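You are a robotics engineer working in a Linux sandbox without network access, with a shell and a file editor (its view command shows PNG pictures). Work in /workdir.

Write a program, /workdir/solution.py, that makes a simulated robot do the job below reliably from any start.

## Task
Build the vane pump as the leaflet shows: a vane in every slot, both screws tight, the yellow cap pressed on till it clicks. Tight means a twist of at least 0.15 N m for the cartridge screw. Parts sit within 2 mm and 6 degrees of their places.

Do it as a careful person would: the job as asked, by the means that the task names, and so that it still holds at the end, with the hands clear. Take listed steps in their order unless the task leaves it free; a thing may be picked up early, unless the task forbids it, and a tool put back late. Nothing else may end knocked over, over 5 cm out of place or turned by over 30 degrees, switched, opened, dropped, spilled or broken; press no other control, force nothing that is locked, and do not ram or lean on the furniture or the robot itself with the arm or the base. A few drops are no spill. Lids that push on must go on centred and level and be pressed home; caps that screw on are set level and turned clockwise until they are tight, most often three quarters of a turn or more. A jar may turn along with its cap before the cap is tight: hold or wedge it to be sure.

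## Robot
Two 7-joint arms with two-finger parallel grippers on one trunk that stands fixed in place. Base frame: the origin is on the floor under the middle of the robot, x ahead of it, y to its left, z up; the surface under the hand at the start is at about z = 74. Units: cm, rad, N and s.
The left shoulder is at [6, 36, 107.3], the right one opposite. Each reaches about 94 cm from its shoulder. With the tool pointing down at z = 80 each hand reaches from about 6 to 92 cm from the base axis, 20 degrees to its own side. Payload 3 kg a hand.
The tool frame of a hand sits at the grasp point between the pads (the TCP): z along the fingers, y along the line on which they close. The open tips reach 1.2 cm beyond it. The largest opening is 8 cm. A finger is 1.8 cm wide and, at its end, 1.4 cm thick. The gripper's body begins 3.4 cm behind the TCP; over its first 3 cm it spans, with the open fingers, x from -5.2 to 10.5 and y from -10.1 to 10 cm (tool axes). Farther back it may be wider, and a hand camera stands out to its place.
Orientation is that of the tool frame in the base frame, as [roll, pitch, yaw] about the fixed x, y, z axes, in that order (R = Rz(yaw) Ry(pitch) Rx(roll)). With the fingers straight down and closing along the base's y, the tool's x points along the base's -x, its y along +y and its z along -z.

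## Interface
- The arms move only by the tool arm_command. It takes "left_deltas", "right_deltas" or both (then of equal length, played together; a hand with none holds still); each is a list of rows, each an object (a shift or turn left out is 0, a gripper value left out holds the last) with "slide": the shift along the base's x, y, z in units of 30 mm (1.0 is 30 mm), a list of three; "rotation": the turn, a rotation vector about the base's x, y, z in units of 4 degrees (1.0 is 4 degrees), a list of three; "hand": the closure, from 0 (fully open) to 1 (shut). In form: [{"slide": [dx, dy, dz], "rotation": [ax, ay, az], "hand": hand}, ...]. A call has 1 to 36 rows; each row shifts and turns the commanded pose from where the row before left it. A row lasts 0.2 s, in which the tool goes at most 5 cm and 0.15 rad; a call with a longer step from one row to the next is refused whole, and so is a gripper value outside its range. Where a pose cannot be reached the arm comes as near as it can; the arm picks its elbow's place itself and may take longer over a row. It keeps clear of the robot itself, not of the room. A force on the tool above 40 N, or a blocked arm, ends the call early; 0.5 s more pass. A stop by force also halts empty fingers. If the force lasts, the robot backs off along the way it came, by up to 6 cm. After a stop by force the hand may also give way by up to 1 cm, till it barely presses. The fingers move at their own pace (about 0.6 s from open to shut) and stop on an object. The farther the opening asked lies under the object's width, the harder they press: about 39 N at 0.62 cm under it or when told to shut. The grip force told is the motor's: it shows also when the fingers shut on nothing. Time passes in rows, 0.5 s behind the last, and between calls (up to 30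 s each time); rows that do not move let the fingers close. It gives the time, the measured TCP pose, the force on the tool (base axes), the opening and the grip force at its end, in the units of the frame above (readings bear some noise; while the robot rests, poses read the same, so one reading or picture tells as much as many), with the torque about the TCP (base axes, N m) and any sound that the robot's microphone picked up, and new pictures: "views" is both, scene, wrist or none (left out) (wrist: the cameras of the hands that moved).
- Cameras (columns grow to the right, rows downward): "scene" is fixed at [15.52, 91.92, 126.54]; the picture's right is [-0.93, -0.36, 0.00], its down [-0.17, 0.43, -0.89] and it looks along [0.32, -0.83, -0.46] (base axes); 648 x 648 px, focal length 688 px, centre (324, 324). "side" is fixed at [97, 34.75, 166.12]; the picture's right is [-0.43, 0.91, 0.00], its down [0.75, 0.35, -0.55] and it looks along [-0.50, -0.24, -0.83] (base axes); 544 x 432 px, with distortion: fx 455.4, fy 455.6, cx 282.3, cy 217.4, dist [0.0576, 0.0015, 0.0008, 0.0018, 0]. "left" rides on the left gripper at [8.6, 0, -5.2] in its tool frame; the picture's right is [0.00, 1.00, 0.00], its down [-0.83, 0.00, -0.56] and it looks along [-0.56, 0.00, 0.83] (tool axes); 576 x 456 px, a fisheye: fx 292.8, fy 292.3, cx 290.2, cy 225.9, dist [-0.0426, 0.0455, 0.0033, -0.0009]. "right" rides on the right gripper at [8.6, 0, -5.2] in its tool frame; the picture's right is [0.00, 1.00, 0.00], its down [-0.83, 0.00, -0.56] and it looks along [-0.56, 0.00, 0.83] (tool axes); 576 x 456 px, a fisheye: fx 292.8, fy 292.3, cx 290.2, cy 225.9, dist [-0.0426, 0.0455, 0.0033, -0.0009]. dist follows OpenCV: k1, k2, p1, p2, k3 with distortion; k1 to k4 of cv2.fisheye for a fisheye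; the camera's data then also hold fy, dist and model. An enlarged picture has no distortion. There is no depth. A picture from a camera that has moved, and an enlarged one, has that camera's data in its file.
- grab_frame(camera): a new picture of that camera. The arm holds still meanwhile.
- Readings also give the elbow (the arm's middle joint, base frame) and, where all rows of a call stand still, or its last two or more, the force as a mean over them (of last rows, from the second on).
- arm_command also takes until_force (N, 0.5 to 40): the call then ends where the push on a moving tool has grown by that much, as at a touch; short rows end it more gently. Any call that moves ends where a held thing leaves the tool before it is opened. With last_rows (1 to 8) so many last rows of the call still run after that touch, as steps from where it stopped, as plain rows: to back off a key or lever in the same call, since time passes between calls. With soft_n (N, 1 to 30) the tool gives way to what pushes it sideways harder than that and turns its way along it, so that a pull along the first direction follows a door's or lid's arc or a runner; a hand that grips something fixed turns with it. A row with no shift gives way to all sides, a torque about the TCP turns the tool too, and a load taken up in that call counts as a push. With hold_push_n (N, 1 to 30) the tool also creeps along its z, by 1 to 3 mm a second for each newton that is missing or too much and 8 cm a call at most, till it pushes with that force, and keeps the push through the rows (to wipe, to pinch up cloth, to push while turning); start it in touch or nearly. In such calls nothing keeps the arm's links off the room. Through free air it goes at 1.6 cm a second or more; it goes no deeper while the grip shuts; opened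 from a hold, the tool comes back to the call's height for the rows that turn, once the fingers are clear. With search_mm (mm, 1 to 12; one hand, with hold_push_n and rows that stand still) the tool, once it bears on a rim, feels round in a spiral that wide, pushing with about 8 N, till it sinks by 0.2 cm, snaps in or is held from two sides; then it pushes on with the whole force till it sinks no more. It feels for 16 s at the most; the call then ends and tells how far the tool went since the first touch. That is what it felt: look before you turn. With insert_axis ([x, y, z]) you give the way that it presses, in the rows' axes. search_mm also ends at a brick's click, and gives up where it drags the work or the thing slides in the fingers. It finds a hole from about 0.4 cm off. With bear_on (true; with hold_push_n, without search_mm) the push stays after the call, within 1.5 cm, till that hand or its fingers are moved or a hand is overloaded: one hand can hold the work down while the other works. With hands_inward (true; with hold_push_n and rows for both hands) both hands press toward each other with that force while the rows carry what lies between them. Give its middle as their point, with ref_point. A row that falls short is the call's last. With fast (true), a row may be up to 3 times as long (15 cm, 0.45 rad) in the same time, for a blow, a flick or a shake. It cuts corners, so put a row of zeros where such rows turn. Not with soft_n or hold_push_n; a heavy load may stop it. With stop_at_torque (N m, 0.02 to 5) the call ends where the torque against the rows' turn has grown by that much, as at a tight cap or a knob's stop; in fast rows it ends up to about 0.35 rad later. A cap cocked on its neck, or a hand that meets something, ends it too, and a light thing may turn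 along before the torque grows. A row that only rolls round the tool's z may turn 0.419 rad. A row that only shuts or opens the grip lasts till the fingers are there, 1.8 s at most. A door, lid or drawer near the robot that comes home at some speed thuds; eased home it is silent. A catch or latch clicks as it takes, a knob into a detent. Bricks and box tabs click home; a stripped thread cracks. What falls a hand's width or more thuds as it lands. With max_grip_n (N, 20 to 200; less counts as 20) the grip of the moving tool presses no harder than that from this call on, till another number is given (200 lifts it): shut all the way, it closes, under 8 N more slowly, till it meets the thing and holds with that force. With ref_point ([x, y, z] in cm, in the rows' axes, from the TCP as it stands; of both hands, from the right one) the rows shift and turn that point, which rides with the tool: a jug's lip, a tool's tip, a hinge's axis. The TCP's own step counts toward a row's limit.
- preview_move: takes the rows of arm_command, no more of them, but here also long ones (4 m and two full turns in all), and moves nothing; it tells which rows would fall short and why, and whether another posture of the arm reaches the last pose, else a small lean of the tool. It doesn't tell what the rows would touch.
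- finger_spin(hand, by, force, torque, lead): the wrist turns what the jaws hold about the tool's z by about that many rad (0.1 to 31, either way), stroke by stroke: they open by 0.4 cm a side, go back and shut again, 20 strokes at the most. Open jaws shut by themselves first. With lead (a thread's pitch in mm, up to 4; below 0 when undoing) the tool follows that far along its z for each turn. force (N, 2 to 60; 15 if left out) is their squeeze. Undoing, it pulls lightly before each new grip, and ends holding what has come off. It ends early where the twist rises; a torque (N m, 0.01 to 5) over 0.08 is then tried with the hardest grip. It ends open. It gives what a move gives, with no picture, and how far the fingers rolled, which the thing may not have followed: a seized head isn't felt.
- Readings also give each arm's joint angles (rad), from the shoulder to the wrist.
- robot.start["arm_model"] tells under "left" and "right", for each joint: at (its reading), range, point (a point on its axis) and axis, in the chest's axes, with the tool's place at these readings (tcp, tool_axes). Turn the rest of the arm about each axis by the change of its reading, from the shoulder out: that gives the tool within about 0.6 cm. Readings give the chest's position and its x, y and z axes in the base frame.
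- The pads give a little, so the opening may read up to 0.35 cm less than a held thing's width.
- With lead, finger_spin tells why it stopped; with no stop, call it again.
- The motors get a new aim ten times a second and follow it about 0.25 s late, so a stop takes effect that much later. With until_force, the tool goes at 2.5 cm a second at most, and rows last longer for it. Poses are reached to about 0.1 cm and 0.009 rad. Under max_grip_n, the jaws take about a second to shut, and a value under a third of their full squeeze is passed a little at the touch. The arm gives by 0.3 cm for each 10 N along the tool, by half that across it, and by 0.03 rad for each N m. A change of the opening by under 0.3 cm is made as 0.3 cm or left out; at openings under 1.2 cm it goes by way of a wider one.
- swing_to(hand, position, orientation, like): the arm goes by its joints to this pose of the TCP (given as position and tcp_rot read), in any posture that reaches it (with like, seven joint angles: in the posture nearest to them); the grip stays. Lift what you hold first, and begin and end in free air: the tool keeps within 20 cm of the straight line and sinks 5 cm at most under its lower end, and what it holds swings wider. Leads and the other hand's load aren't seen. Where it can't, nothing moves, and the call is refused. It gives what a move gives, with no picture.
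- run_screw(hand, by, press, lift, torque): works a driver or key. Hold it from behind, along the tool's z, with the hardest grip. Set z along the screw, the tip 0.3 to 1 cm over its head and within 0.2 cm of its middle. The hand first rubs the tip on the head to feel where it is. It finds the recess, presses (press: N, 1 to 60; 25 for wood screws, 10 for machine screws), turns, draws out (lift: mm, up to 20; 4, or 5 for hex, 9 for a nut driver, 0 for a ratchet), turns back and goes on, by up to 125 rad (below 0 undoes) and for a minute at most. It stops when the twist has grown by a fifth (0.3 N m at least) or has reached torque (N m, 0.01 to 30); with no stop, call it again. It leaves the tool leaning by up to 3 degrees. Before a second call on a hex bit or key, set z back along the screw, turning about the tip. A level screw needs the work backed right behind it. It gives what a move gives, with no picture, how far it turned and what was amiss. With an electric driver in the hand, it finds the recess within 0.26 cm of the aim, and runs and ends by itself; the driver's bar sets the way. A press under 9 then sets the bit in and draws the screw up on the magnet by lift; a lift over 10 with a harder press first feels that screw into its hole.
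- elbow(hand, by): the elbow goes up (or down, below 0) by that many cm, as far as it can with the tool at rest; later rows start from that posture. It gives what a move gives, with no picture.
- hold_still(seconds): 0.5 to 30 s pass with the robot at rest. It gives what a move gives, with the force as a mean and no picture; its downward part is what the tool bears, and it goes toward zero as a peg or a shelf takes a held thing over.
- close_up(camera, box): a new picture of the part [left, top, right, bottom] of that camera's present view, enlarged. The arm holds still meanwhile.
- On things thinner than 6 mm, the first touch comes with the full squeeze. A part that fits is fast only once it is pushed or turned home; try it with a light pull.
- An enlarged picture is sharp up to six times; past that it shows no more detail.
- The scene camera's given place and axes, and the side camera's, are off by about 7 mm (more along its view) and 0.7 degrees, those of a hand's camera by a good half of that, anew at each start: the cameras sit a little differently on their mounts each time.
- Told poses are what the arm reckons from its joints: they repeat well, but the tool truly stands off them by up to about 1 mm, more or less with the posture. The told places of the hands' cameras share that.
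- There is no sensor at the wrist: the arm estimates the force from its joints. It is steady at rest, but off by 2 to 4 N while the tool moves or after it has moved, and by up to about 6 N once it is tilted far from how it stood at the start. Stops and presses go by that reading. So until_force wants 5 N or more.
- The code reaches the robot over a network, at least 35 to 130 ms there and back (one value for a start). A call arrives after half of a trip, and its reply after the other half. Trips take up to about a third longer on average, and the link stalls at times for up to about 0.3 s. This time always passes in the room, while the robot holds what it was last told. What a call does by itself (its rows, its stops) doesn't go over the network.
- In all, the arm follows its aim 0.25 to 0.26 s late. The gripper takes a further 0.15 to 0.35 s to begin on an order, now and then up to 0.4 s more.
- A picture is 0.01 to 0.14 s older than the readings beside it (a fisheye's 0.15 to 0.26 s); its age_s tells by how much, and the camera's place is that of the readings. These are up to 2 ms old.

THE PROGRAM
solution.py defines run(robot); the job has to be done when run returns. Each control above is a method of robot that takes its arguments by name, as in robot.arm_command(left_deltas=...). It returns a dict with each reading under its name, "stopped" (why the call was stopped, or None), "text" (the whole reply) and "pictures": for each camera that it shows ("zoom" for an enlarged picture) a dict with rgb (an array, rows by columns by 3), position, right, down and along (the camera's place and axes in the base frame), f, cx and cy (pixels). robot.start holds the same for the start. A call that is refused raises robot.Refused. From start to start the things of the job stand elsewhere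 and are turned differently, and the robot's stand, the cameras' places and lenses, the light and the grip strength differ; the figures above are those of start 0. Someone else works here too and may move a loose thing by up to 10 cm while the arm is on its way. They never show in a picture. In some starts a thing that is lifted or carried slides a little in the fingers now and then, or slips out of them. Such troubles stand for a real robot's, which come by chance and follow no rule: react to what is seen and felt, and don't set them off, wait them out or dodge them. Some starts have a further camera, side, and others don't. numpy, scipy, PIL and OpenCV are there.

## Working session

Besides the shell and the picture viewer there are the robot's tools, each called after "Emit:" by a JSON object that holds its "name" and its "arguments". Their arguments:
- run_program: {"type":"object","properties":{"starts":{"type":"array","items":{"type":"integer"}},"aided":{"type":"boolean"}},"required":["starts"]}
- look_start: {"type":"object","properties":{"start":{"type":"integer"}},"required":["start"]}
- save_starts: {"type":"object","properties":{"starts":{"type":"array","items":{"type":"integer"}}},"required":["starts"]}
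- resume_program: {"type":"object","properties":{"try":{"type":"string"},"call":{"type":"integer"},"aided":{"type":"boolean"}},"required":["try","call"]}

Start 0 reads:
time_s: 0.0
left_position: [44.17, 35.44, 100.48]
left_tcp_rot: [-3.141, 0.0, -3.141]
left_ft_force: [0.0, 0.0, 0.0]
left_ft_torque: [0.0, 0.0, 0.0]
left_opening: 8.0
left_gripper_force: 0.0
left_joint angles: [-0.052, -0.421, 0.068, 2.688, 0.037, 0.874, -0.012]
left_elbow: [0.61, 35.2, 139.5]
right_position: [48.48, 1.42, 104.35]
right_tcp_rot: [3.142, 0.0, -3.14]
right_ft_force: [0.0, 0.0, 0.0]
right_ft_torque: [0.0, 0.0, 0.0]
right_opening: 8.0
right_gripper_force: 0.0
right_joint angles: [0.625, 0.08, 0.099, 2.04, -0.009, 1.019, 0.728]
right_elbow: [14.19, -29.01, 138.1]
chest position: [-0.01, -0.01, 107.3]
chest axes: [[1.0, 0.0004, 0.0], [-0.0004, 1.0, 0.0], [0.0, 0.0, 1.0]]
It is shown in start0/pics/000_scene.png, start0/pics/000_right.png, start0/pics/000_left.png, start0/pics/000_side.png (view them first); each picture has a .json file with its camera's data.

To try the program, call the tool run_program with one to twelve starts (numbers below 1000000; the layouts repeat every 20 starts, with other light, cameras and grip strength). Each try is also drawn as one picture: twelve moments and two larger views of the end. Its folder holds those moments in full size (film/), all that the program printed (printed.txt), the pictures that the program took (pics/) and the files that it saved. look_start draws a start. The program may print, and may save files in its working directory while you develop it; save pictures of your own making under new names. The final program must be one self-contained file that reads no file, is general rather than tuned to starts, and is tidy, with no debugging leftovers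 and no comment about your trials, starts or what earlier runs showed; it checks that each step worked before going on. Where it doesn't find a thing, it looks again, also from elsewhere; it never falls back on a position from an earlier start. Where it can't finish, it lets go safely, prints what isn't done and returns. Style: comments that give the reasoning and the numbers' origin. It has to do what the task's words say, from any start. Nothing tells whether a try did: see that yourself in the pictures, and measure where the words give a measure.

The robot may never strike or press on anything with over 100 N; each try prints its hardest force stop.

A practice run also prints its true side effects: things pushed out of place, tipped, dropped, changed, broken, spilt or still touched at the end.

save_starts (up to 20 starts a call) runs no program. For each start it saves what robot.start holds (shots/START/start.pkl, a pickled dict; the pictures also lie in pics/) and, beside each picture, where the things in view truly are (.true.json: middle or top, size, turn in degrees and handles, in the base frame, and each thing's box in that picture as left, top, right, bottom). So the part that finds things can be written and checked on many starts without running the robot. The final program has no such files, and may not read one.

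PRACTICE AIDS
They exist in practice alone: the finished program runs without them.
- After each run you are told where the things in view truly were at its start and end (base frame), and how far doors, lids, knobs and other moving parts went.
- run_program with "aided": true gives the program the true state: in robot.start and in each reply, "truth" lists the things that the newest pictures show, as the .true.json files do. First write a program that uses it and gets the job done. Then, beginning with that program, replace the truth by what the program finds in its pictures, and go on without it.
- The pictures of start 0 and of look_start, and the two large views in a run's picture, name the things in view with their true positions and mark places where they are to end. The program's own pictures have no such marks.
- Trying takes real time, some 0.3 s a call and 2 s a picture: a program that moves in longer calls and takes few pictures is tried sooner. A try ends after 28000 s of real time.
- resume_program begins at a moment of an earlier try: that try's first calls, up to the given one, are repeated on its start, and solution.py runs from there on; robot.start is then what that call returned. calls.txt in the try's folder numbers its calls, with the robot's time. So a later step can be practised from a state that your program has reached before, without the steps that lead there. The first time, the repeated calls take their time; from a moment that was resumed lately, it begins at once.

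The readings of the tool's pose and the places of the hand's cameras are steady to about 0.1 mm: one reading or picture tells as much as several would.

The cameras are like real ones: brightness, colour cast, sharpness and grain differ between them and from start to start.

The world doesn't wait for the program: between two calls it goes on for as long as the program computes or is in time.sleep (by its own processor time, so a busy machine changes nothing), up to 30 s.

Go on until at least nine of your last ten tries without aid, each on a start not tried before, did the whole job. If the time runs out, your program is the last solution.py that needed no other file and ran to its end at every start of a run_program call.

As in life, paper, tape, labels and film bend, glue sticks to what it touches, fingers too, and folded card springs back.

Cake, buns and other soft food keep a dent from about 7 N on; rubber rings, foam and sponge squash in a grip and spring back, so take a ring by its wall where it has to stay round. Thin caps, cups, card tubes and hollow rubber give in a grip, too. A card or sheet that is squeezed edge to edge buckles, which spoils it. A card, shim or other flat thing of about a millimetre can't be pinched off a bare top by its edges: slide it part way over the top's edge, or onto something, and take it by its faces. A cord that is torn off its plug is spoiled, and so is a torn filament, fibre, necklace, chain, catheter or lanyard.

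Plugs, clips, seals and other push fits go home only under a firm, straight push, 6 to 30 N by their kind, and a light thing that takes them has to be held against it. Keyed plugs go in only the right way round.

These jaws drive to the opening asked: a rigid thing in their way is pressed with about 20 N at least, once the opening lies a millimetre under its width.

```bash
cd /workdir; ls -laR . | head -50; cat start0/pics/*.json; nproc; free -g; python3 -c "import cv2, scipy, numpy; print(cv2.__version__, scipy.__version__, numpy.__version__)"
```

```text
.:
total 16
drwxr-xr-x  4 agent agent 4096 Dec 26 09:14 .
drwxr-xr-x 22 root  root  4096 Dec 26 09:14 ..
drwxr-xr-x  2 agent agent 4096 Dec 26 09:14 pics
drwxr-xr-x  3 agent agent 4096 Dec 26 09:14 start0

./pics:
total 8
drwxr-xr-x 2 agent agent 4096 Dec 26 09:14 .
drwxr-xr-x 4 agent agent 4096 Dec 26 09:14 ..

./start0:
total 12
drwxr-xr-x 3 agent agent 4096 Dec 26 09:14 .
drwxr-xr-x 4 agent agent 4096 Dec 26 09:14 ..
drwxr-xr-x 2 agent agent 4096 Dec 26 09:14 pics

./start0/pics:
total 1672
drwxr-xr-x 2 agent agent   4096 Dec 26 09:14 .
drwxr-xr-x 3 agent agent   4096 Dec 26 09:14 ..
-rw-r--r-- 1 agent agent    271 Jan  1  1970 000_left.json
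-rw-r--r-- 1 agent agent 329228 Jan  1  1970 000_left.png
-rw-r--r-- 1 agent agent    267 Jan  1  1970 000_right.json
-rw-r--r-- 1 agent agent 383278 Jan  1  1970 000_right.png
-rw-r--r-- 1 agent agent    195 Jan  1  1970 000_scene.json
-rw-r--r-- 1 agent agent 636942 Jan  1  1970 000_scene.png
-rw-r--r-- 1 agent agent    271 Jan  1  1970 000_side.json
-rw-r--r-- 1 agent agent 328518 Jan  1  1970 000_side.png
{"position": [35.51, 35.5, 105.67], "right": [0.0006, 1.0, -0.0001], "down": [0.8268, -0.0005, 0.5624], "along": [0.5624, -0.0003, -0.8268], "f": 292.8, "cx": 290.2, "cy": 225.9, "fy": 292.3, "dist": [-0.0426, 0.0455, 0.0033, -0.0009], "model": "fisheye", "age_s": 0.237}{"position": [40.0, 1.39, 109.62], "right": [-0.0005, 1.0, -0.0003], "down": [0.8266, 0.0006, 0.5628], "along": [0.5628, -0.0, -0.8266], "f": 292.8, "cx": 290.2, "cy": 225.9, "fy": 292.3, "dist": [-0.0426, 0.0455, 0.0033, -0.0009], "model": "fisheye", "age_s": 0.226}{"position": [15.52, 91.92, 126.54], "right": [-0.9321, -0.3621, 0.0], "down": [-0.1656, 0.4263, -0.8893], "along": [0.322, -0.829, -0.4573], "f": 688.4, "cx": 324.0, "cy": 324.0, "age_s": 0.093}{"position": [97.0, 34.75, 166.12], "right": [-0.4253, 0.9051, 0.0], "down": [0.7539, 0.3542, -0.5533], "along": [-0.5008, -0.2353, -0.833], "f": 455.4, "cx": 282.3, "cy": 217.4, "fy": 455.6, "dist": [0.0576, 0.0015, 0.0008, 0.0018, 0], "model": "radial", "age_s": 0.112}2
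               total        used        free      shared  buff/cache   available
Mem:               3           0           3           0           0           3
Swap:              0           0           0
4.12.0 1.16.1 2.3.5
```

View /workdir/start0/pics/000_scene.png

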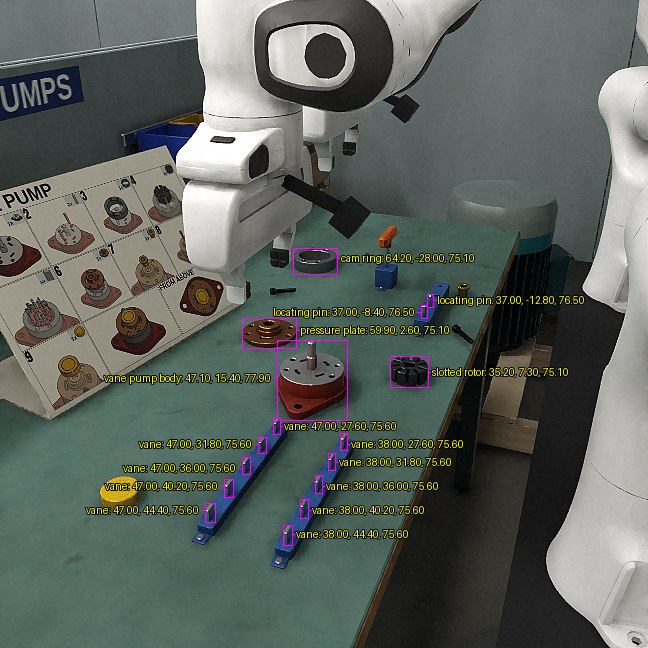

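View /workdir/start0/pics/000_right.png

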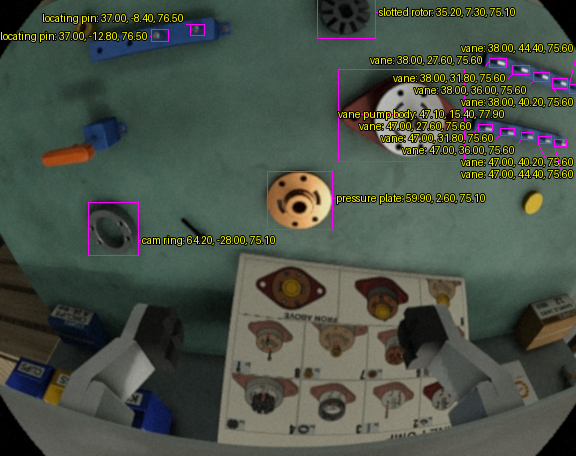

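View /workdir/start0/pics/000_left.png

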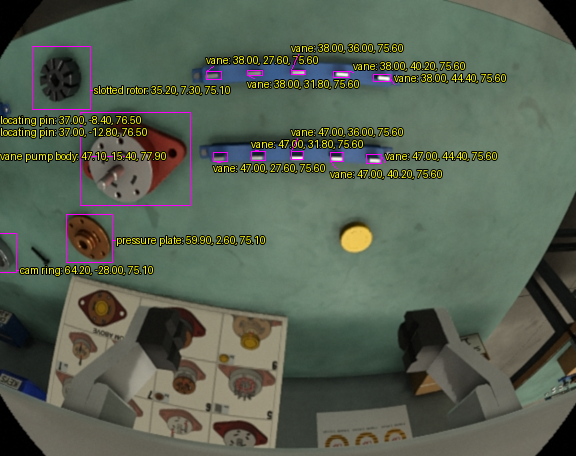

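View /workdir/start0/pics/000_side.png

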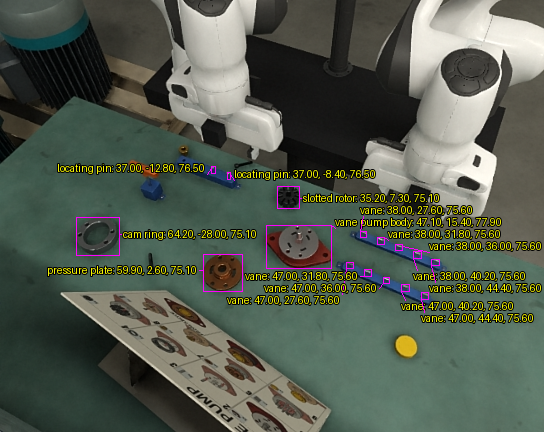

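Emit:
{"name": "save_starts", "arguments": {"starts": [0,1,2,3,4,5,6,7,8,9,10,11,12,13,14,15,16,17,18,19]}}

```text
shots/0: start.pkl, pics/000_scene.true.json, pics/000_right.true.json, pics/000_left.true.json, pics/000_side.true.json
shots/1: start.pkl, pics/000_scene.true.json, pics/000_right.true.json, pics/000_left.true.json, pics/000_side.true.json
shots/2: start.pkl, pics/000_scene.true.json, pics/000_right.true.json, pics/000_left.true.json, pics/000_side.true.json
shots/3: start.pkl, pics/000_scene.true.json, pics/000_right.true.json, pics/000_left.true.json, pics/000_side.true.json
shots/4: start.pkl, pics/000_scene.true.json, pics/000_right.true.json, pics/000_left.true.json, pics/000_side.true.json
shots/5: start.pkl, pics/000_scene.true.json, pics/000_right.true.json, pics/000_left.true.json, pics/000_side.true.json
shots/6: start.pkl, pics/000_scene.true.json, pics/000_right.true.json, pics/000_left.true.json, pics/000_side.true.json
shots/7: start.pkl, pics/000_scene.true.json, pics/000_right.true.json, pics/000_left.true.json, pics/000_side.true.json
shots/8: start.pkl, pics/000_scene.true.json, pics/000_right.true.json, pics/000_left.true.json, pics/000_side.true.json
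shots/9: start.pkl, pics/000_scene.true.json, pics/000_right.true.json, pics/000_left.true.json, pics/000_side.true.json
shots/10: start.pkl, pics/000_scene.true.json, pics/000_right.true.json, pics/000_left.true.json, pics/000_side.true.json
shots/11: start.pkl, pics/000_scene.true.json, pics/000_right.true.json, pics/000_left.true.json, pics/000_side.true.json
shots/12: start.pkl, pics/000_scene.true.json, pics/000_right.true.json, pics/000_left.true.json, pics/000_side.true.json
shots/13: start.pkl, pics/000_scene.true.json, pics/000_right.true.json, pics/000_left.true.json, pics/000_side.true.json
shots/14: start.pkl, pics/000_scene.true.json, pics/000_right.true.json, pics/000_left.true.json, pics/000_side.true.json
shots/15: start.pkl, pics/000_scene.true.json, pics/000_right.true.json, pics/000_left.true.json, pics/000_side.true.json
shots/16: start.pkl, pics/000_scene.true.json, pics/000_right.true.json, pics/000_left.true.json, pics/000_side.true.json
shots/17: start.pkl, pics/000_scene.true.json, pics/000_right.true.json, pics/000_left.true.json, pics/000_side.true.json
shots/18: start.pkl, pics/000_scene.true.json, pics/000_right.true.json, pics/000_left.true.json, pics/000_side.true.json
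shots/19: start.pkl, pics/000_scene.true.json, pics/000_right.true.json, pics/000_left.true.json, pics/000_side.true.json
```

```bash
cd /workdir; ls -R shots | head -40; cat shots/0/pics/*true.json | head -150
```

```text
shots:
0
1
10
11
12
13
14
15
16
17
18
19
2
3
4
5
6
7
8
9

shots/0:
pics
start.pkl

shots/0/pics:
000_left.json
000_left.png
000_left.true.json
000_right.json
000_right.png
000_right.true.json
000_scene.json
000_scene.png
000_scene.true.json
000_side.json
000_side.png
000_side.true.json

{"time_s": 0.0, "things": [{"name": "vane pump body", "centre": [47.1, 15.4, 77.9], "size": [15.6, 9.8, 7.8], "yaw": 96.0, "tilt": 0, "foot_top_z": [74.0, 81.8], "box": [80, 112, 190, 205]}, {"name": "locating pin", "centre": [37.0, -8.4, 76.5], "size": [0.8, 0.8, 3.8], "yaw": -90.0, "tilt": 0, "foot_top_z": [74.6, 78.4], "box": [-26, 112, -11, 124]}, {"name": "locating pin", "centre": [37.0, -12.8, 76.5], "size": [0.8, 0.8, 3.8], "yaw": -90.0, "tilt": 0, "foot_top_z": [74.6, 78.4], "box": [-41, 117, -26, 129]}, {"name": "cam ring", "centre": [64.2, -28.0, 75.1], "size": [8.8, 8.8, 2.2], "yaw": -172.0, "tilt": 0, "foot_top_z": [74.0, 76.2], "box": [-20, 233, 16, 272]}, {"name": "slotted rotor", "centre": [35.2, 7.3, 75.1], "size": [5.4, 5.4, 2.2], "yaw": -154.0, "tilt": 0, "foot_top_z": [74.0, 76.2], "box": [32, 46, 90, 109]}, {"name": "vane", "centre": [38.0, 27.6, 75.6], "size": [1.2, 0.4, 2.2], "yaw": -90.0, "tilt": 0, "foot_top_z": [74.5, 76.7], "box": [206, 71, 221, 79]}, {"name": "vane", "centre": [38.0, 31.8, 75.6], "size": [1.2, 0.4, 2.2], "yaw": -90.0, "tilt": 0, "foot_top_z": [74.5, 76.7], "box": [247, 70, 262, 75]}, {"name": "vane", "centre": [38.0, 36.0, 75.6], "size": [1.2, 0.4, 2.2], "yaw": -90.0, "tilt": 0, "foot_top_z": [74.5, 76.7], "box": [291, 70, 305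, 74]}, {"name": "vane", "centre": [38.0, 40.2, 75.6], "size": [1.2, 0.4, 2.2], "yaw": -90.0, "tilt": 0, "foot_top_z": [74.5, 76.7], "box": [333, 71, 349, 77]}, {"name": "vane", "centre": [38.0, 44.4, 75.6], "size": [1.2, 0.4, 2.2], "yaw": -90.0, "tilt": 0, "foot_top_z": [74.5, 76.7], "box": [373, 74, 390, 81]}, {"name": "vane", "centre": [47.0, 27.6, 75.6], "size": [1.2, 0.4, 2.2], "yaw": -90.0, "tilt": 0, "foot_top_z": [74.5, 76.7], "box": [213, 152, 227, 161]}, {"name": "vane", "centre": [47.0, 31.8, 75.6], "size": [1.2, 0.4, 2.2], "yaw": -90.0, "tilt": 0, "foot_top_z": [74.5, 76.7], "box": [251, 151, 265, 160]}, {"name": "vane", "centre": [47.0, 36.0, 75.6], "size": [1.2, 0.4, 2.2], "yaw": -90.0, "tilt": 0, "foot_top_z": [74.5, 76.7], "box": [291, 151, 303, 159]}, {"name": "vane", "centre": [47.0, 40.2, 75.6], "size": [1.2, 0.4, 2.2], "yaw": -90.0, "tilt": 0, "foot_top_z": [74.5, 76.7], "box": [330, 152, 343, 161]}, {"name": "vane", "centre": [47.0, 44.4, 75.6], "size": [1.2, 0.4, 2.2], "yaw": -90.0, "tilt": 0, "foot_top_z": [74.5, 76.7], "box": [366, 154, 381, 163]}, {"name": "pressure plate", "centre": [59.9, 2.6, 75.1], "size": [8.8, 8.8, 2.2], "yaw": -74.0, "tilt": 0, "foot_top_z": [74.0, 76.2], "box": [66, 214, 112, 262]}]}{"time_s": 0.0, "things": [{"name": "vane pump body", "centre": [47.1, 15.4, 77.9], "size": [15.6, 9.8, 7.8], "yaw": 96.0, "tilt": 0, "foot_top_z": [74.0, 81.8], "box": [338, 69, 464, 161]}, {"name": "locating pin", "centre": [37.0, -8.4, 76.5], "size": [0.8, 0.8, 3.8], "yaw": -90.0, "tilt": 0, "foot_top_z": [74.6, 78.4], "box": [190, 24, 204, 35]}, {"name": "locating pin", "centre": [37.0, -12.8, 76.5], "size": [0.8, 0.8, 3.8], "yaw": -90.0, "tilt": 0, "foot_top_z": [74.6, 78.4], "box": [151, 29, 168, 41]}, {"name": "cam ring", "centre": [64.2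, -28.0, 75.1], "size": [8.8, 8.8, 2.2], "yaw": -172.0, "tilt": 0, "foot_top_z": [74.0, 76.2], "box": [88, 202, 138, 255]}, {"name": "slotted rotor", "centre": [35.2, 7.3, 75.1], "size": [5.4, 5.4, 2.2], "yaw": -154.0, "tilt": 0, "foot_top_z": [74.0, 76.2], "box": [317, -14, 375, 38]}, {"name": "vane", "centre": [38.0, 27.6, 75.6], "size": [1.2, 0.4, 2.2], "yaw": -90.0, "tilt": 0, "foot_top_z": [74.5, 76.7], "box": [489, 58, 506, 67]}, {"name": "vane", "centre": [38.0, 31.8, 75.6], "size": [1.2, 0.4, 2.2], "yaw": -90.0, "tilt": 0, "foot_top_z": [74.5, 76.7], "box": [512, 65, 529, 74]}, {"name": "vane", "centre": [38.0, 36.0, 75.6], "size": [1.2, 0.4, 2.2], "yaw": -90.0, "tilt": 0, "foot_top_z": [74.5, 76.7], "box": [533, 72, 549, 81]}, {"name": "vane", "centre": [38.0, 40.2, 75.6], "size": [1.2, 0.4, 2.2], "yaw": -90.0, "tilt": 0, "foot_top_z": [74.5, 76.7], "box": [552, 78, 567, 88]}, {"name": "vane", "centre": [38.0, 44.4, 75.6], "size": [1.2, 0.4, 2.2], "yaw": -90.0, "tilt": 0, "foot_top_z": [74.5, 76.7], "box": [569, 84, 583, 93]}, {"name": "vane", "centre": [47.0, 27.6, 75.6], "size": [1.2, 0.4, 2.2], "yaw": -90.0, "tilt": 0, "foot_top_z": [74.5, 76.7], "box": [478, 124, 492, 131]}, {"name": "vane", "centre": [47.0, 31.8, 75.6], "size": [1.2, 0.4, 2.2], "yaw": -90.0, "tilt": 0, "foot_top_z": [74.5, 76.7], "box": [500, 128, 514, 135]}, {"name": "vane", "centre": [47.0, 36.0, 75.6], "size": [1.2, 0.4, 2.2], "yaw": -90.0, "tilt": 0, "foot_top_z": [74.5, 76.7], "box": [521, 132, 533, 139]}, {"name": "vane", "centre": [47.0, 40.2, 75.6], "size": [1.2, 0.4, 2.2], "yaw": -90.0, "tilt": 0, "foot_top_z": [74.5, 76.7], "box": [538, 136, 551, 143]}, {"name": "vane", "centre": [47.0, 44.4, 75.6], "size": [1.2, 0.4, 2.2], "yaw": -90.0, "tilt": 0, "foot_top_z": [74.5, 76.7], "box":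 [554, 139, 566, 146]}, {"name": "pressure plate", "centre": [59.9, 2.6, 75.1], "size": [8.8, 8.8, 2.2], "yaw": -74.0, "tilt": 0, "foot_top_z": [74.0, 76.2], "box": [267, 171, 332, 229]}]}{"time_s": 0.0, "things": [{"name": "vane pump body", "centre": [47.1, 15.4, 77.9], "size": [15.6, 9.8, 7.8], "yaw": 96.0, "tilt": 0, "foot_top_z": [74.0, 81.8], "box": [277, 340, 347, 420]}, {"name": "locating pin", "centre": [37.0, -8.4, 76.5], "size": [0.8, 0.8, 3.8], "yaw": -90.0, "tilt": 0, "foot_top_z": [74.6, 78.4], "box": [421, 305, 427, 318]}, {"name": "locating pin", "centre": [37.0, -12.8, 76.5], "size": [0.8, 0.8, 3.8], "yaw": -90.0, "tilt": 0, "foot_top_z": [74.6, 78.4], "box": [427, 294, 433, 307]}, {"name": "cam ring", "centre": [64.2, -28.0, 75.1], "size": [8.8, 8.8, 2.2], "yaw": -172.0, "tilt": 0, "foot_top_z": [74.0, 76.2], "box": [293, 248, 337, 274]}, {"name": "slotted rotor", "centre": [35.2, 7.3, 75.1], "size": [5.4, 5.4, 2.2], "yaw": -154.0, "tilt": 0, "foot_top_z": [74.0, 76.2], "box": [390, 356, 428, 387]}, {"name": "vane", "centre": [38.0, 27.6, 75.6], "size": [1.2, 0.4, 2.2], "yaw": -90.0, "tilt": 0, "foot_top_z": [74.5, 76.7], "box": [340, 433, 347, 450]}, {"name": "vane", "centre": [38.0, 31.8, 75.6], "size": [1.2, 0.4, 2.2], "yaw": -90.0, "tilt": 0, "foot_top_z": [74.5, 76.7], "box": [328, 453, 335, 470]}, {"name": "vane", "centre": [38.0, 36.0, 75.6], "size": [1.2, 0.4, 2.2], "yaw": -90.0, "tilt": 0, "foot_top_z": [74.5, 76.7], "box": [315, 475, 322, 493]}, {"name": "vane", "centre": [38.0, 40.2, 75.6], "size": [1.2, 0.4, 2.2], "yaw": -90.0, "tilt": 0, "foot_top_z": [74.5, 76.7], "box": [300, 499, 308, 518]}, {"name": "vane", "centre": [38.0, 44.4, 75.6], "size": [1.2, 0.4, 2.2], "yaw": -90.0, "tilt": 0, "foot_top_z": [74.5, 76.7], "box": [283, 525, 292, 545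]}, {"name": "vane", "centre": [47.0, 27.6, 75.6], "size": [1.2, 0.4, 2.2], "yaw": -90.0, "tilt": 0, "foot_top_z": [74.5, 76.7], "box": [273, 418, 280, 434]}, {"name": "vane", "centre": [47.0, 31.8, 75.6], "size": [1.2, 0.4, 2.2], "yaw": -90.0, "tilt": 0, "foot_top_z": [74.5, 76.7], "box": [258, 437, 266, 453]}, {"name": "vane", "centre": [47.0, 36.0, 75.6], "size": [1.2, 0.4, 2.2], "yaw": -90.0, "tilt": 0, "foot_top_z": [74.5, 76.7], "box": [242, 457, 250, 474]}, {"name": "vane", "centre": [47.0, 40.2, 75.6], "size": [1.2, 0.4, 2.2], "yaw": -90.0, "tilt": 0, "foot_top_z": [74.5, 76.7], "box": [224, 479, 233, 497]}, {"name": "vane", "centre": [47.0, 44.4, 75.6], "size": [1.2, 0.4, 2.2], "yaw": -90.0, "tilt": 0, "foot_top_z": [74.5, 76.7], "box": [205, 503, 215, 522]}, {"name": "pressure plate", "centre": [59.9, 2.6, 75.1], "size": [8.8, 8.8, 2.2], "yaw": -74.0, "tilt": 0, "foot_top_z": [74.0, 76.2], "box": [242, 318, 296, 348]}]}{"time_s": 0.0, "things": [{"name": "vane pump body", "centre": [47.1, 15.4, 77.9], "size": [15.6, 9.8, 7.8], "yaw": 96.0, "tilt": 0, "foot_top_z": [74.0, 81.8], "box": [266, 225, 331, 268]}, {"name": "locating pin", "centre": [37.0, -8.4, 76.5], "size": [0.8, 0.8, 3.8], "yaw": -90.0, "tilt": 0, "foot_top_z": [74.6, 78.4], "box": [227, 172, 230, 179]}, {"name": "locating pin", "centre": [37.0, -12.8, 76.5], "size": [0.8, 0.8, 3.8], "yaw": -90.0, "tilt": 0, "foot_top_z": [74.6, 78.4], "box": [211, 166, 215, 173]}, {"name": "cam ring", "centre": [64.2, -28.0, 75.1], "size": [8.8, 8.8, 2.2], "yaw": -172.0, "tilt": 0, "foot_top_z": [74.0, 76.2], "box": [76, 217, 119, 255]}, {"name": "slotted rotor", "centre": [35.2, 7.3, 75.1], "size": [5.4, 5.4, 2.2], "yaw": -154.0, "tilt": 0, "foot_top_z": [74.0, 76.2], "box": [277, 186, 299, 208]}, {"name": "vane",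 "centre": [38.0, 27.6, 75.6], "size": [1.2, 0.4, 2.2], "yaw": -90.0, "tilt": 0, "foot_top_z": [74.5, 76.7], "box": [360, 231, 366, 237]}, {"name": "vane", "centre": [38.0, 31.8, 75.6], "size": [1.2, 0.4, 2.2], "yaw": -90.0, "tilt": 0, "foot_top_z": [74.5, 76.7], "box": [377, 237, 384, 244]}, {"name": "vane", "centre": [38.0, 36.0, 75.6], "size": [1.2, 0.4, 2.2], "yaw": -90.0, "tilt": 0, "foot_top_z": [74.5, 76.7], "box": [395, 244, 402, 250]}, {"name": "vane", "centre": [38.0, 40.2, 75.6], "size": [1.2, 0.4, 2.2], "yaw": -90.0, "tilt": 0, "foot_top_z": [74.5, 76.7], "box": [413, 251, 421, 258]}, {"name": "vane", "centre": [38.0, 44.4, 75.6], "size": [1.2, 0.4, 2.2], "yaw": -90.0, "tilt": 0, "foot_top_z": [74.5, 76.7], "box": [431, 259, 439, 265]}, {"name": "vane", "centre": [47.0, 27.6, 75.6], "size": [1.2, 0.4, 2.2], "yaw": -90.0, "tilt": 0, "foot_top_z": [74.5, 76.7], "box": [346, 262, 353, 268]}, {"name": "vane", "centre": [47.0, 31.8, 75.6], "size": [1.2, 0.4, 2.2], "yaw": -90.0, "tilt": 0, "foot_top_z": [74.5, 76.7], "box": [364, 269, 371, 276]}, {"name": "vane", "centre": [47.0, 36.0, 75.6], "size": [1.2, 0.4, 2.2], "yaw": -90.0, "tilt": 0, "foot_top_z": [74.5, 76.7], "box": [383, 277, 389, 283]}, {"name": "vane", "centre": [47.0, 40.2, 75.6], "size": [1.2, 0.4, 2.2], "yaw": -90.0, "tilt": 0, "foot_top_z": [74.5, 76.7], "box": [401, 284, 409, 291]}, {"name": "vane", "centre": [47.0, 44.4, 75.6], "size": [1.2, 0.4, 2.2], "yaw": -90.0, "tilt": 0, "foot_top_z": [74.5, 76.7], "box": [421, 292, 428, 299]}, {"name": "pressure plate", "centre": [59.9, 2.6, 75.1], "size": [8.8, 8.8, 2.2], "yaw": -74.0, "tilt": 0, "foot_top_z": [74.0, 76.2], "box": [203, 254, 242, 291]}]}
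```

```bash
cd /workdir; cat > summ.py <<'E'
import json,glob,pickle
import numpy as np
for s in range(20):
    d={}
    for f in glob.glob(f'shots/{s}/pics/*.true.json'):
        for t in json.load(open(f))['things']:
            d[(t['name'],tuple(t['centre']))]=t
    print('start',s)
    v=[k[1] for k in d if k[0]=='vane']
    for k,t in sorted(d.items()):
        if k[0]!='vane': print('   ',t['name'],t['centre'],t['size'],t['yaw'],t['tilt'], {a:b for a,b in t.items() if a not in('name','centre','size','yaw','tilt','box','foot_top_z')})
    print('    vanes',len(v),sorted(v)[0],sorted(v)[-1])
    st=pickle.load(open(f'shots/{s}/start.pkl','rb'))
    print('   ',st['left_position'],st['right_position'],st['chest position'] if 'chest position' in st else '', list(st['pictures']))
print(st.keys())
print({k:v for k,v in st.items() if k!='pictures'})
print({k:{a:(b if a!='rgb' else b.shape) for a,b in v.items()} for k,v in st['pictures'].items()})
E
python3 summ.py
```

```text
start 0
    cam ring [64.2, -28.0, 75.1] [8.8, 8.8, 2.2] -172.0 0 {}
    locating pin [37.0, -12.8, 76.5] [0.8, 0.8, 3.8] -90.0 0 {}
    locating pin [37.0, -8.4, 76.5] [0.8, 0.8, 3.8] -90.0 0 {}
    pressure plate [59.9, 2.6, 75.1] [8.8, 8.8, 2.2] -74.0 0 {}
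    slotted rotor [35.2, 7.3, 75.1] [5.4, 5.4, 2.2] -154.0 0 {}
    vane pump body [47.1, 15.4, 77.9] [15.6, 9.8, 7.8] 96.0 0 {}
    vanes 10 (38.0, 27.6, 75.6) (47.0, 44.4, 75.6)
    [44.17, 35.44, 100.48] [48.48, 1.42, 104.35] [-0.01, -0.01, 107.3] ['scene', 'right', 'left', 'side']
start 1
    cam ring [59.8, -4.4, 75.1] [8.8, 8.8, 2.2] -120.0 0 {}
    locating pin [42.0, -7.8, 76.5] [0.8, 0.8, 3.8] -90.0 0 {}
    locating pin [42.0, -3.4, 76.5] [0.8, 0.8, 3.8] -90.0 0 {}
    pressure plate [75.9, -14.2, 75.1] [8.8, 8.8, 2.2] 36.0 0 {}
    slotted rotor [44.1, 13.7, 75.1] [5.4, 5.4, 2.2] 96.0 0 {}
    vane pump body [60.5, 20.1, 77.9] [15.6, 9.8, 7.8] -178.0 0 {}
    vanes 10 (43.0, 32.6, 75.6) (52.0, 49.4, 75.6)
    [45.4, 42.65, 102.63] [59.88, 1.0, 106.12] [-0.01, 0.0, 107.31] ['scene', 'right', 'left', 'side']
start 2
    cam ring [33.1, -0.5, 75.1] [8.8, 8.8, 2.2] -3.0 0 {}
    locating pin [37.0, -22.8, 76.5] [0.8, 0.8, 3.8] -90.0 0 {}
    locating pin [37.0, -18.4, 76.5] [0.8, 0.8, 3.8] -90.0 0 {}
    pressure plate [47.2, -18.1, 75.1] [8.8, 8.8, 2.2] 122.0 0 {}
    slotted rotor [51.9, 39.9, 75.1] [5.4, 5.4, 2.2] 18.0 0 {}
    vane pump body [56.2, 1.7, 77.9] [15.6, 9.8, 7.8] 35.0 0 {}
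    vanes 10 (38.0, 17.6, 75.6) (47.0, 34.4, 75.6)
    [48.74, 42.02, 105.85] [48.06, -6.69, 101.71] [0.02, -0.0, 107.31] ['scene', 'right', 'left', 'side']
start 3
    cam ring [58.5, -33.7, 75.1] [8.8, 8.8, 2.2] -153.0 0 {}
    locating pin [32.0, -22.8, 76.5] [0.8, 0.8, 3.8] -90.0 0 {}
    locating pin [32.0, -18.4, 76.5] [0.8, 0.8, 3.8] -90.0 0 {}
    pressure plate [56.1, -15.6, 75.1] [8.8, 8.8, 2.2] -110.0 0 {}
    slotted rotor [54.0, 15.0, 75.1] [5.4, 5.4, 2.2] -4.0 0 {}
    vane pump body [38.1, 1.6, 77.9] [15.6, 9.8, 7.8] -20.0 0 {}
    vanes 10 (33.0, 17.6, 75.6) (42.0, 34.4, 75.6)
    [53.18, 36.46, 107.86] [48.22, -5.3, 102.41] [-0.01, -0.01, 107.29] ['scene', 'right', 'left', 'side']
start 4
    cam ring [25.6, 4.2, 75.1] [8.8, 8.8, 2.2] -110.0 0 {}
    locating pin [32.0, -12.8, 76.5] [0.8, 0.8, 3.8] -90.0 0 {}
    locating pin [32.0, -8.4, 76.5] [0.8, 0.8, 3.8] -90.0 0 {}
    pressure plate [53.9, -16.0, 75.1] [8.8, 8.8, 2.2] 119.0 0 {}
    slotted rotor [30.2, 22.3, 75.1] [5.4, 5.4, 2.2] -87.0 0 {}
    vane pump body [44.3, 6.8, 77.9] [15.6, 9.8, 7.8] 73.0 0 {}
    vanes 10 (33.0, 27.6, 75.6) (42.0, 44.4, 75.6)
    [40.29, 36.72, 109.35] [55.53, 0.25, 110.62] [0.0, -0.0, 107.29] ['scene', 'right', 'left', 'side']
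start 5
    cam ring [73.2, 5.0, 75.1] [8.8, 8.8, 2.2] 86.0 0 {}
    locating pin [57.0, -22.8, 76.5] [0.8, 0.8, 3.8] -90.0 0 {}
    locating pin [57.0, -18.4, 76.5] [0.8, 0.8, 3.8] -90.0 0 {}
    pressure plate [76.0, -22.3, 75.1] [8.8, 8.8, 2.2] -84.0 0 {}
    slotted rotor [49.3, 19.7, 75.1] [5.4, 5.4, 2.2] -116.0 0 {}
    vane pump body [60.2, 1.1, 77.9] [15.6, 9.8, 7.8] 99.0 0 {}
    vanes 10 (58.0, 17.6, 75.6) (67.0, 34.4, 75.6)
    [53.13, 33.18, 109.4] [62.58, -20.93, 110.57] [0.01, 0.01, 107.3] ['scene', 'right', 'left', 'side']
start 6
    cam ring [65.2, -33.1, 75.1] [8.8, 8.8, 2.2] 110.0 0 {}
    locating pin [32.0, -17.8, 76.5] [0.8, 0.8, 3.8] -90.0 0 {}
    locating pin [32.0, -13.4, 76.5] [0.8, 0.8, 3.8] -90.0 0 {}
    pressure plate [45.5, -10.9, 75.1] [8.8, 8.8, 2.2] -38.0 0 {}
    slotted rotor [39.7, 46.3, 75.1] [5.4, 5.4, 2.2] -122.0 0 {}
    vane pump body [41.4, 9.1, 77.9] [15.6, 9.8, 7.8] 140.0 0 {}
    vanes 10 (33.0, 22.6, 75.6) (42.0, 39.4, 75.6)
    [46.21, 46.78, 109.16] [40.85, 4.22, 110.79] [0.01, 0.01, 107.3] ['scene', 'right', 'left', 'side']
start 7
    cam ring [44.5, -6.0, 75.1] [8.8, 8.8, 2.2] -39.0 0 {}
    locating pin [32.0, -12.8, 76.5] [0.8, 0.8, 3.8] -90.0 0 {}
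    locating pin [32.0, -8.4, 76.5] [0.8, 0.8, 3.8] -90.0 0 {}
    pressure plate [57.8, 11.6, 75.1] [8.8, 8.8, 2.2] 42.0 0 {}
    slotted rotor [55.7, 30.0, 75.1] [5.4, 5.4, 2.2] 112.0 0 {}
    vane pump body [45.0, 10.0, 77.9] [15.6, 9.8, 7.8] -90.0 0 {}
    vanes 10 (33.0, 27.6, 75.6) (42.0, 44.4, 75.6)
    [38.75, 34.44, 103.81] [48.55, 0.88, 103.17] [-0.0, 0.0, 107.29] ['scene', 'right', 'left', 'side']
start 8
    cam ring [63.2, 6.4, 75.1] [8.8, 8.8, 2.2] -116.0 0 {}
    locating pin [42.0, -27.8, 76.5] [0.8, 0.8, 3.8] -90.0 0 {}
    locating pin [42.0, -23.4, 76.5] [0.8, 0.8, 3.8] -90.0 0 {}
    pressure plate [58.0, -17.9, 75.1] [8.8, 8.8, 2.2] -9.0 0 {}
    slotted rotor [43.2, -5.3, 75.1] [5.4, 5.4, 2.2] 112.0 0 {}
    vane pump body [62.7, 24.9, 77.9] [15.6, 9.8, 7.8] 151.0 0 {}
    vanes 10 (43.0, 12.6, 75.6) (52.0, 29.4, 75.6)
    [53.24, 35.51, 102.79] [48.34, -4.24, 100.58] [-0.01, 0.0, 107.3] ['scene', 'right', 'left', 'side']
start 9
    cam ring [55.8, -28.5, 75.1] [8.8, 8.8, 2.2] -78.0 0 {}
    locating pin [47.0, -32.8, 76.5] [0.8, 0.8, 3.8] -90.0 0 {}
    locating pin [47.0, -28.4, 76.5] [0.8, 0.8, 3.8] -90.0 0 {}
    pressure plate [70.8, -25.0, 75.1] [8.8, 8.8, 2.2] 73.0 0 {}
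    slotted rotor [57.5, 30.6, 75.1] [5.4, 5.4, 2.2] 47.0 0 {}
    vane pump body [64.6, -7.7, 77.9] [15.6, 9.8, 7.8] 151.0 0 {}
    vanes 10 (48.0, 7.6, 75.6) (57.0, 24.4, 75.6)
    [49.86, 18.56, 110.14] [57.06, -18.17, 104.92] [0.0, -0.01, 107.28] ['scene', 'right', 'left', 'side']
start 10
    cam ring [33.4, 6.8, 75.1] [8.8, 8.8, 2.2] 21.0 0 {}
    locating pin [32.0, -17.8, 76.5] [0.8, 0.8, 3.8] -90.0 0 {}
    locating pin [32.0, -13.4, 76.5] [0.8, 0.8, 3.8] -90.0 0 {}
    pressure plate [54.3, -21.5, 75.1] [8.8, 8.8, 2.2] -53.0 0 {}
    slotted rotor [63.3, 46.6, 75.1] [5.4, 5.4, 2.2] 50.0 0 {}
    vane pump body [49.5, -2.5, 77.9] [15.6, 9.8, 7.8] -3.0 0 {}
    vanes 10 (33.0, 22.6, 75.6) (42.0, 39.4, 75.6)
    [43.37, 38.56, 102.81] [57.65, -1.16, 100.84] [-0.0, -0.0, 107.29] ['scene', 'right', 'left', 'side']
start 11
    cam ring [42.9, -11.8, 75.1] [8.8, 8.8, 2.2] -52.0 0 {}
    locating pin [42.0, -27.8, 76.5] [0.8, 0.8, 3.8] -90.0 0 {}
    locating pin [42.0, -23.4, 76.5] [0.8, 0.8, 3.8] -90.0 0 {}
    pressure plate [57.7, -20.0, 75.1] [8.8, 8.8, 2.2] 17.0 0 {}
    slotted rotor [60.5, 10.9, 75.1] [5.4, 5.4, 2.2] -172.0 0 {}
    vane pump body [58.8, -2.6, 77.9] [15.6, 9.8, 7.8] -3.0 0 {}
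    vanes 10 (43.0, 12.6, 75.6) (52.0, 29.4, 75.6)
    [52.63, 20.6, 110.55] [62.01, -14.79, 104.39] [-0.01, -0.0, 107.29] ['scene', 'right', 'left', 'side']
start 12
    cam ring [67.0, -12.9, 75.1] [8.8, 8.8, 2.2] -6.0 0 {}
    locating pin [57.0, -22.8, 76.5] [0.8, 0.8, 3.8] -90.0 0 {}
    locating pin [57.0, -18.4, 76.5] [0.8, 0.8, 3.8] -90.0 0 {}
    pressure plate [80.5, -18.5, 75.1] [8.8, 8.8, 2.2] -44.0 0 {}
    slotted rotor [78.1, 1.5, 75.1] [5.4, 5.4, 2.2] 73.0 0 {}
    vane pump body [59.6, 4.4, 77.9] [15.6, 9.8, 7.8] -151.0 0 {}
    vanes 10 (58.0, 17.6, 75.6) (67.0, 34.4, 75.6)
    [48.43, 20.44, 110.57] [50.6, -11.89, 107.82] [-0.0, 0.02, 107.29] ['scene', 'right', 'left', 'side']
start 13
    cam ring [40.6, -15.0, 75.1] [8.8, 8.8, 2.2] -87.0 0 {}
    locating pin [32.0, -17.8, 76.5] [0.8, 0.8, 3.8] -90.0 0 {}
    locating pin [32.0, -13.4, 76.5] [0.8, 0.8, 3.8] -90.0 0 {}
    pressure plate [53.4, -11.1, 75.1] [8.8, 8.8, 2.2] 67.0 0 {}
    slotted rotor [54.6, 48.8, 75.1] [5.4, 5.4, 2.2] 40.0 0 {}
    vane pump body [49.8, 5.1, 77.9] [15.6, 9.8, 7.8] 81.0 0 {}
    vanes 10 (33.0, 22.6, 75.6) (42.0, 39.4, 75.6)
    [47.39, 47.32, 106.67] [66.2, 0.52, 104.67] [0.0, 0.0, 107.31] ['scene', 'right', 'left', 'side']
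start 14
    cam ring [52.2, -2.1, 75.1] [8.8, 8.8, 2.2] -88.0 0 {}
    locating pin [42.0, -12.8, 76.5] [0.8, 0.8, 3.8] -90.0 0 {}
    locating pin [42.0, -8.4, 76.5] [0.8, 0.8, 3.8] -90.0 0 {}
    pressure plate [67.8, -7.2, 75.1] [8.8, 8.8, 2.2] -172.0 0 {}
    slotted rotor [41.4, 13.9, 75.1] [5.4, 5.4, 2.2] 36.0 0 {}
    vane pump body [64.1, 20.2, 77.9] [15.6, 9.8, 7.8] 10.0 0 {}
    vanes 10 (43.0, 27.6, 75.6) (52.0, 44.4, 75.6)
    [43.84, 41.65, 100.35] [58.72, -3.85, 110.78] [-0.01, -0.03, 107.29] ['scene', 'right', 'left', 'side']
start 15
    cam ring [50.2, -24.3, 75.1] [8.8, 8.8, 2.2] 88.0 0 {}
    locating pin [32.0, -37.8, 76.5] [0.8, 0.8, 3.8] -90.0 0 {}
    locating pin [32.0, -33.4, 76.5] [0.8, 0.8, 3.8] -90.0 0 {}
    pressure plate [60.8, -55.0, 75.1] [8.8, 8.8, 2.2] 89.0 0 {}
    slotted rotor [52.4, 20.2, 75.1] [5.4, 5.4, 2.2] -98.0 0 {}
    vane pump body [33.0, -13.3, 77.9] [15.6, 9.8, 7.8] 33.0 0 {}
    vanes 10 (33.0, 2.6, 75.6) (42.0, 19.4, 75.6)
    [48.9, 24.06, 109.38] [52.6, -18.04, 104.36] [-0.01, 0.0, 107.29] ['scene', 'right', 'left', 'side']
start 16
    cam ring [62.4, -20.7, 75.1] [8.8, 8.8, 2.2] -138.0 0 {}
    locating pin [52.0, -27.8, 76.5] [0.8, 0.8, 3.8] -90.0 0 {}
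    locating pin [52.0, -23.4, 76.5] [0.8, 0.8, 3.8] -90.0 0 {}
    pressure plate [76.4, -15.8, 75.1] [8.8, 8.8, 2.2] 76.0 0 {}
    slotted rotor [72.9, 15.8, 75.1] [5.4, 5.4, 2.2] -22.0 0 {}
    vane pump body [56.2, 0.7, 77.9] [15.6, 9.8, 7.8] -21.0 0 {}
    vanes 10 (53.0, 12.6, 75.6) (62.0, 29.4, 75.6)
    [58.54, 26.32, 108.5] [59.03, -22.42, 109.82] [0.0, 0.01, 107.31] ['scene', 'right', 'left', 'side']
start 17
    cam ring [44.5, -22.0, 75.1] [8.8, 8.8, 2.2] 174.0 0 {}
    locating pin [32.0, -22.8, 76.5] [0.8, 0.8, 3.8] -90.0 0 {}
    locating pin [32.0, -18.4, 76.5] [0.8, 0.8, 3.8] -90.0 0 {}
    pressure plate [55.6, -7.7, 75.1] [8.8, 8.8, 2.2] 174.0 0 {}
    slotted rotor [29.3, 4.6, 75.1] [5.4, 5.4, 2.2] -41.0 0 {}
    vane pump body [50.2, 8.5, 77.9] [15.6, 9.8, 7.8] 172.0 0 {}
    vanes 10 (33.0, 17.6, 75.6) (42.0, 34.4, 75.6)
    [42.81, 34.93, 109.57] [61.21, -16.99, 106.65] [0.0, -0.0, 107.29] ['scene', 'right', 'left', 'side']
start 18
    cam ring [65.1, -18.3, 75.1] [8.8, 8.8, 2.2] 63.0 0 {}
    locating pin [47.0, -32.8, 76.5] [0.8, 0.8, 3.8] -90.0 0 {}
    locating pin [47.0, -28.4, 76.5] [0.8, 0.8, 3.8] -90.0 0 {}
    pressure plate [57.6, -31.4, 75.1] [8.8, 8.8, 2.2] -88.0 0 {}
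    slotted rotor [46.9, 34.8, 75.1] [5.4, 5.4, 2.2] 164.0 0 {}
    vane pump body [60.2, -2.9, 77.9] [15.6, 9.8, 7.8] 15.0 0 {}
    vanes 10 (48.0, 7.6, 75.6) (57.0, 24.4, 75.6)
    [52.91, 31.33, 103.28] [49.99, -17.56, 102.73] [0.01, -0.0, 107.31] ['scene', 'right', 'left', 'side']
start 19
    cam ring [46.9, 1.5, 75.1] [8.8, 8.8, 2.2] -27.0 0 {}
    locating pin [47.0, -22.8, 76.5] [0.8, 0.8, 3.8] -90.0 0 {}
    locating pin [47.0, -18.4, 76.5] [0.8, 0.8, 3.8] -90.0 0 {}
    pressure plate [69.4, -26.4, 75.1] [8.8, 8.8, 2.2] -24.0 0 {}
    slotted rotor [70.0, 28.9, 75.1] [5.4, 5.4, 2.2] -12.0 0 {}
    vane pump body [67.2, 4.7, 77.9] [15.6, 9.8, 7.8] -56.0 0 {}
    vanes 10 (48.0, 17.6, 75.6) (57.0, 34.4, 75.6)
    [49.59, 31.6, 110.71] [66.84, -11.77, 106.12] [0.0, -0.01, 107.3] ['scene', 'right', 'left', 'side']
dict_keys(['stopped', 'text', 'time_s', 'left_position', 'left_tcp_rot', 'left_ft_force', 'left_ft_torque', 'left_opening', 'left_gripper_force', 'left_joint angles', 'left_elbow', 'right_position', 'right_tcp_rot', 'right_ft_force', 'right_ft_torque', 'right_opening', 'right_gripper_force', 'right_joint angles', 'right_elbow', 'chest position', 'chest axes', 'pictures', 'arm_model'])
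{'stopped': None, 'text': 'time_s: 0.0\nleft_position: [49.59, 31.6, 110.71]\nleft_tcp_rot: [-3.141, 0.0, -3.141]\nleft_ft_force: [0.0, 0.0, 0.0]\nleft_ft_torque: [0.0, 0.0, 0.0]\nleft_opening: 8.0\nleft_gripper_force: 0.0\nleft_joint angles: [0.04, -0.358, 0.054, 2.354, 0.021, 1.145, 0.084]\nleft_elbow: [2.59, 35.7, 139.8]\nright_position: [66.84, -11.77, 106.12]\nright_tcp_rot: [-3.141, -0.002, 3.14]\nright_ft_force: [0.0, 0.0, 0.0]\nright_ft_torque: [0.0, 0.0, 0.0]\nright_opening: 8.0\nright_gripper_force: 0.1\nright_joint angles: [0.305, 0.337, 0.086, 1.642, -0.03, 1.166, 0.398]\nright_elbow: [23.11, -29.91, 134.41]\nchest position: [0.0, -0.01, 107.3]\nchest axes: [[1.0, 0.0, 0.0], [0.0, 1.0, 0.0], [0.0, 0.0, 1.0]]', 'time_s': 0.0, 'left_position': [49.59, 31.6, 110.71], 'left_tcp_rot': [-3.141, 0.0, -3.141], 'left_ft_force': [0.0, 0.0, 0.0], 'left_ft_torque': [0.0, 0.0, 0.0], 'left_opening': 8.0, 'left_gripper_force': 0.0, 'left_joint angles': [0.04, -0.358, 0.054, 2.354, 0.021, 1.145, 0.084], 'left_elbow': [2.59, 35.7, 139.8], 'right_position': [66.84, -11.77, 106.12], 'right_tcp_rot': [-3.141, -0.002, 3.14], 'right_ft_force': [0.0, 0.0, 0.0], 'right_ft_torque': [0.0, 0.0, 0.0], 'right_opening': 8.0, 'right_gripper_force': 0.1, 'right_joint angles': [0.305, 0.337, 0.086, 1.642, -0.03, 1.166, 0.398], 'right_elbow': [23.11, -29.91, 134.41], 'chest position': [0.0, -0.01, 107.3], 'chest axes': [[1.0, 0.0, 0.0], [0.0, 1.0, 0.0], [0.0, 0.0, 1.0]], 'arm_model': {'left': {'at': [0.04049, -0.35832, 0.05445, 2.35462, 0.02112, 1.14529, 0.08308], 'range': [[-2.86234, 2.86234], [-1.72788, 1.72788], [-2.86234, 2.86234], [0.10472, 3.03687], [-2.86234, 2.86234], [-0.57596, 3.12414], [-3.64774, 2.07694]], 'point': [[6.0, 36.0, 0.0], [6.0, 36.0, 0.0], [-5.08, 36.45, 29.59], [2.61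, 35.69, 32.48], [40.85, 32.34, 24.13], [40.85, 32.34, 24.13], [49.61, 31.61, 13.43]], 'axis': [[0.0, 0.0, -1.0], [0.0405, 0.9992, 0.0], [0.3505, -0.0142, -0.9365], [0.0913, 0.9956, 0.0191], [-0.9076, 0.0753, 0.4131], [0.0826, 0.9966, -0.0002], [0.0004, 0.0002, 1.0]], 'slides': [False, False, False, False, False, False, False], 'tcp': [49.61, 31.61, 3.43], 'tool_axes': [[-1.0, -0.0003, 0.0004], [-0.0003, 1.0, -0.0002], [-0.0004, -0.0002, -1.0]]}, 'right': {'at': [0.30543, 0.33615, 0.085, 1.64201, -0.02967, 1.1664, 0.39881], 'range': [[-2.86234, 2.86234], [-1.72788, 1.72788], [-2.86234, 2.86234], [0.10472, 3.03687], [-2.86234, 2.86234], [-0.57596, 3.12414], [-3.64774, 2.07694]], 'point': [[6.0, -36.0, 0.0], [6.0, -36.0, 0.0], [15.94, -32.87, 29.83], [23.13, -29.86, 27.12], [58.75, -15.17, 19.53], [58.75, -15.17, 19.53], [66.85, -11.76, 8.82]], 'axis': [[0.0, 0.0, 1.0], [-0.3008, 0.9537, 0.0], [0.3146, 0.0992, 0.944], [-0.3761, 0.9262, 0.028], [0.847, 0.3559, -0.395], [-0.3871, 0.922, 0.0007], [-0.0018, 0.0, -1.0]], 'slides': [False, False, False, False, False, False, False], 'tcp': [66.83, -11.76, -1.18], 'tool_axes': [[-1.0, 0.0012, 0.0018], [0.0012, 1.0, 0.0], [-0.0018, 0.0, -1.0]]}}}
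{'scene': {'position': array([ 17.59,  71.18, 117.57]), 'right': array([-0.8664, -0.4993,  0.    ]), 'down': array([-0.1942,  0.3371, -0.9212]), 'along': array([ 0.46  , -0.7982, -0.389 ]), 'f': 681.0, 'cx': 324.0, 'cy': 324.0, 'age_s': 0.026, 'rgb': (648, 648, 3)}, 'right': {'position': array([ 58.25, -11.92, 111.39]), 'right': array([9.e-04, 1.e+00, 8.e-04]), 'down': array([ 0.8271, -0.0012,  0.5621]), 'along': array([ 5.621e-01,  1.000e-04, -8.271e-01]), 'f': 292.8, 'cx': 290.2, 'cy': 225.9, 'fy': 292.3, 'dist': array([-0.0426,  0.0455,  0.0033, -0.0009]), 'model': 'fisheye', 'age_s': 0.233, 'rgb': (456, 576, 3)}, 'left': {'position': array([ 40.99,  31.65, 115.93]), 'right': array([-6.e-04,  1.e+00,  8.e-04]), 'down': array([8.263e-01, 1.000e-04, 5.632e-01]), 'along': array([ 0.5632,  0.001 , -0.8263]), 'f': 292.8, 'cx': 290.2, 'cy': 225.9, 'fy': 292.3, 'dist': array([-0.0426,  0.0455,  0.0033, -0.0009]), 'model': 'fisheye', 'age_s': 0.204, 'rgb': (456, 576, 3)}, 'side': {'position': array([ 22.89,   6.26, 175.55]), 'right': array([-0.1522, -0.9884,  0.    ]), 'down': array([-0.9514,  0.1465, -0.2707]), 'along': array([ 0.2676, -0.0412, -0.9627]), 'f': 488.2, 'cx': 282.3, 'cy': 217.4, 'fy': 488.4, 'dist': array([0.0576, 0.0015, 0.0008, 0.0018, 0.    ]), 'model': 'radial', 'age_s': 0.017, 'rgb': (432, 544, 3)}}
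```

```bash
cd /workdir; cat > solution.py <<'E'
def run(robot):
    r = robot.close_up(camera="scene", box=[0,140,280,420])
    print(r["text"])
    robot.close_up(camera="scene", box=[0,170,140,310])
    robot.close_up(camera="scene", box=[100,140,240,280])
    robot.close_up(camera="scene", box=[0,280,140,420])
    robot.close_up(camera="scene", box=[100,240,240,380])
    robot.close_up(camera="scene", box=[230,300,370,440])
    robot.close_up(camera="scene", box=[360,210,500,350])
    robot.close_up(camera="scene", box=[250,220,350,320])
    robot.close_up(camera="scene", box=[370,310,480,420])
    robot.close_up(camera="right", box=[200,240,480,456])
    robot.close_up(camera="right", box=[330,50,480,180])
    robot.close_up(camera="right", box=[250,155,350,245])
    robot.close_up(camera="right", box=[70,180,220,270])
    r=robot.close_up(camera="left", box=[20,35,110,120])
    print({k:v for k,v in r['pictures']['zoom'].items() if k!='rgb'}, r['pictures']['zoom']['rgb'].shape)
E
```

```text
(no output)
```

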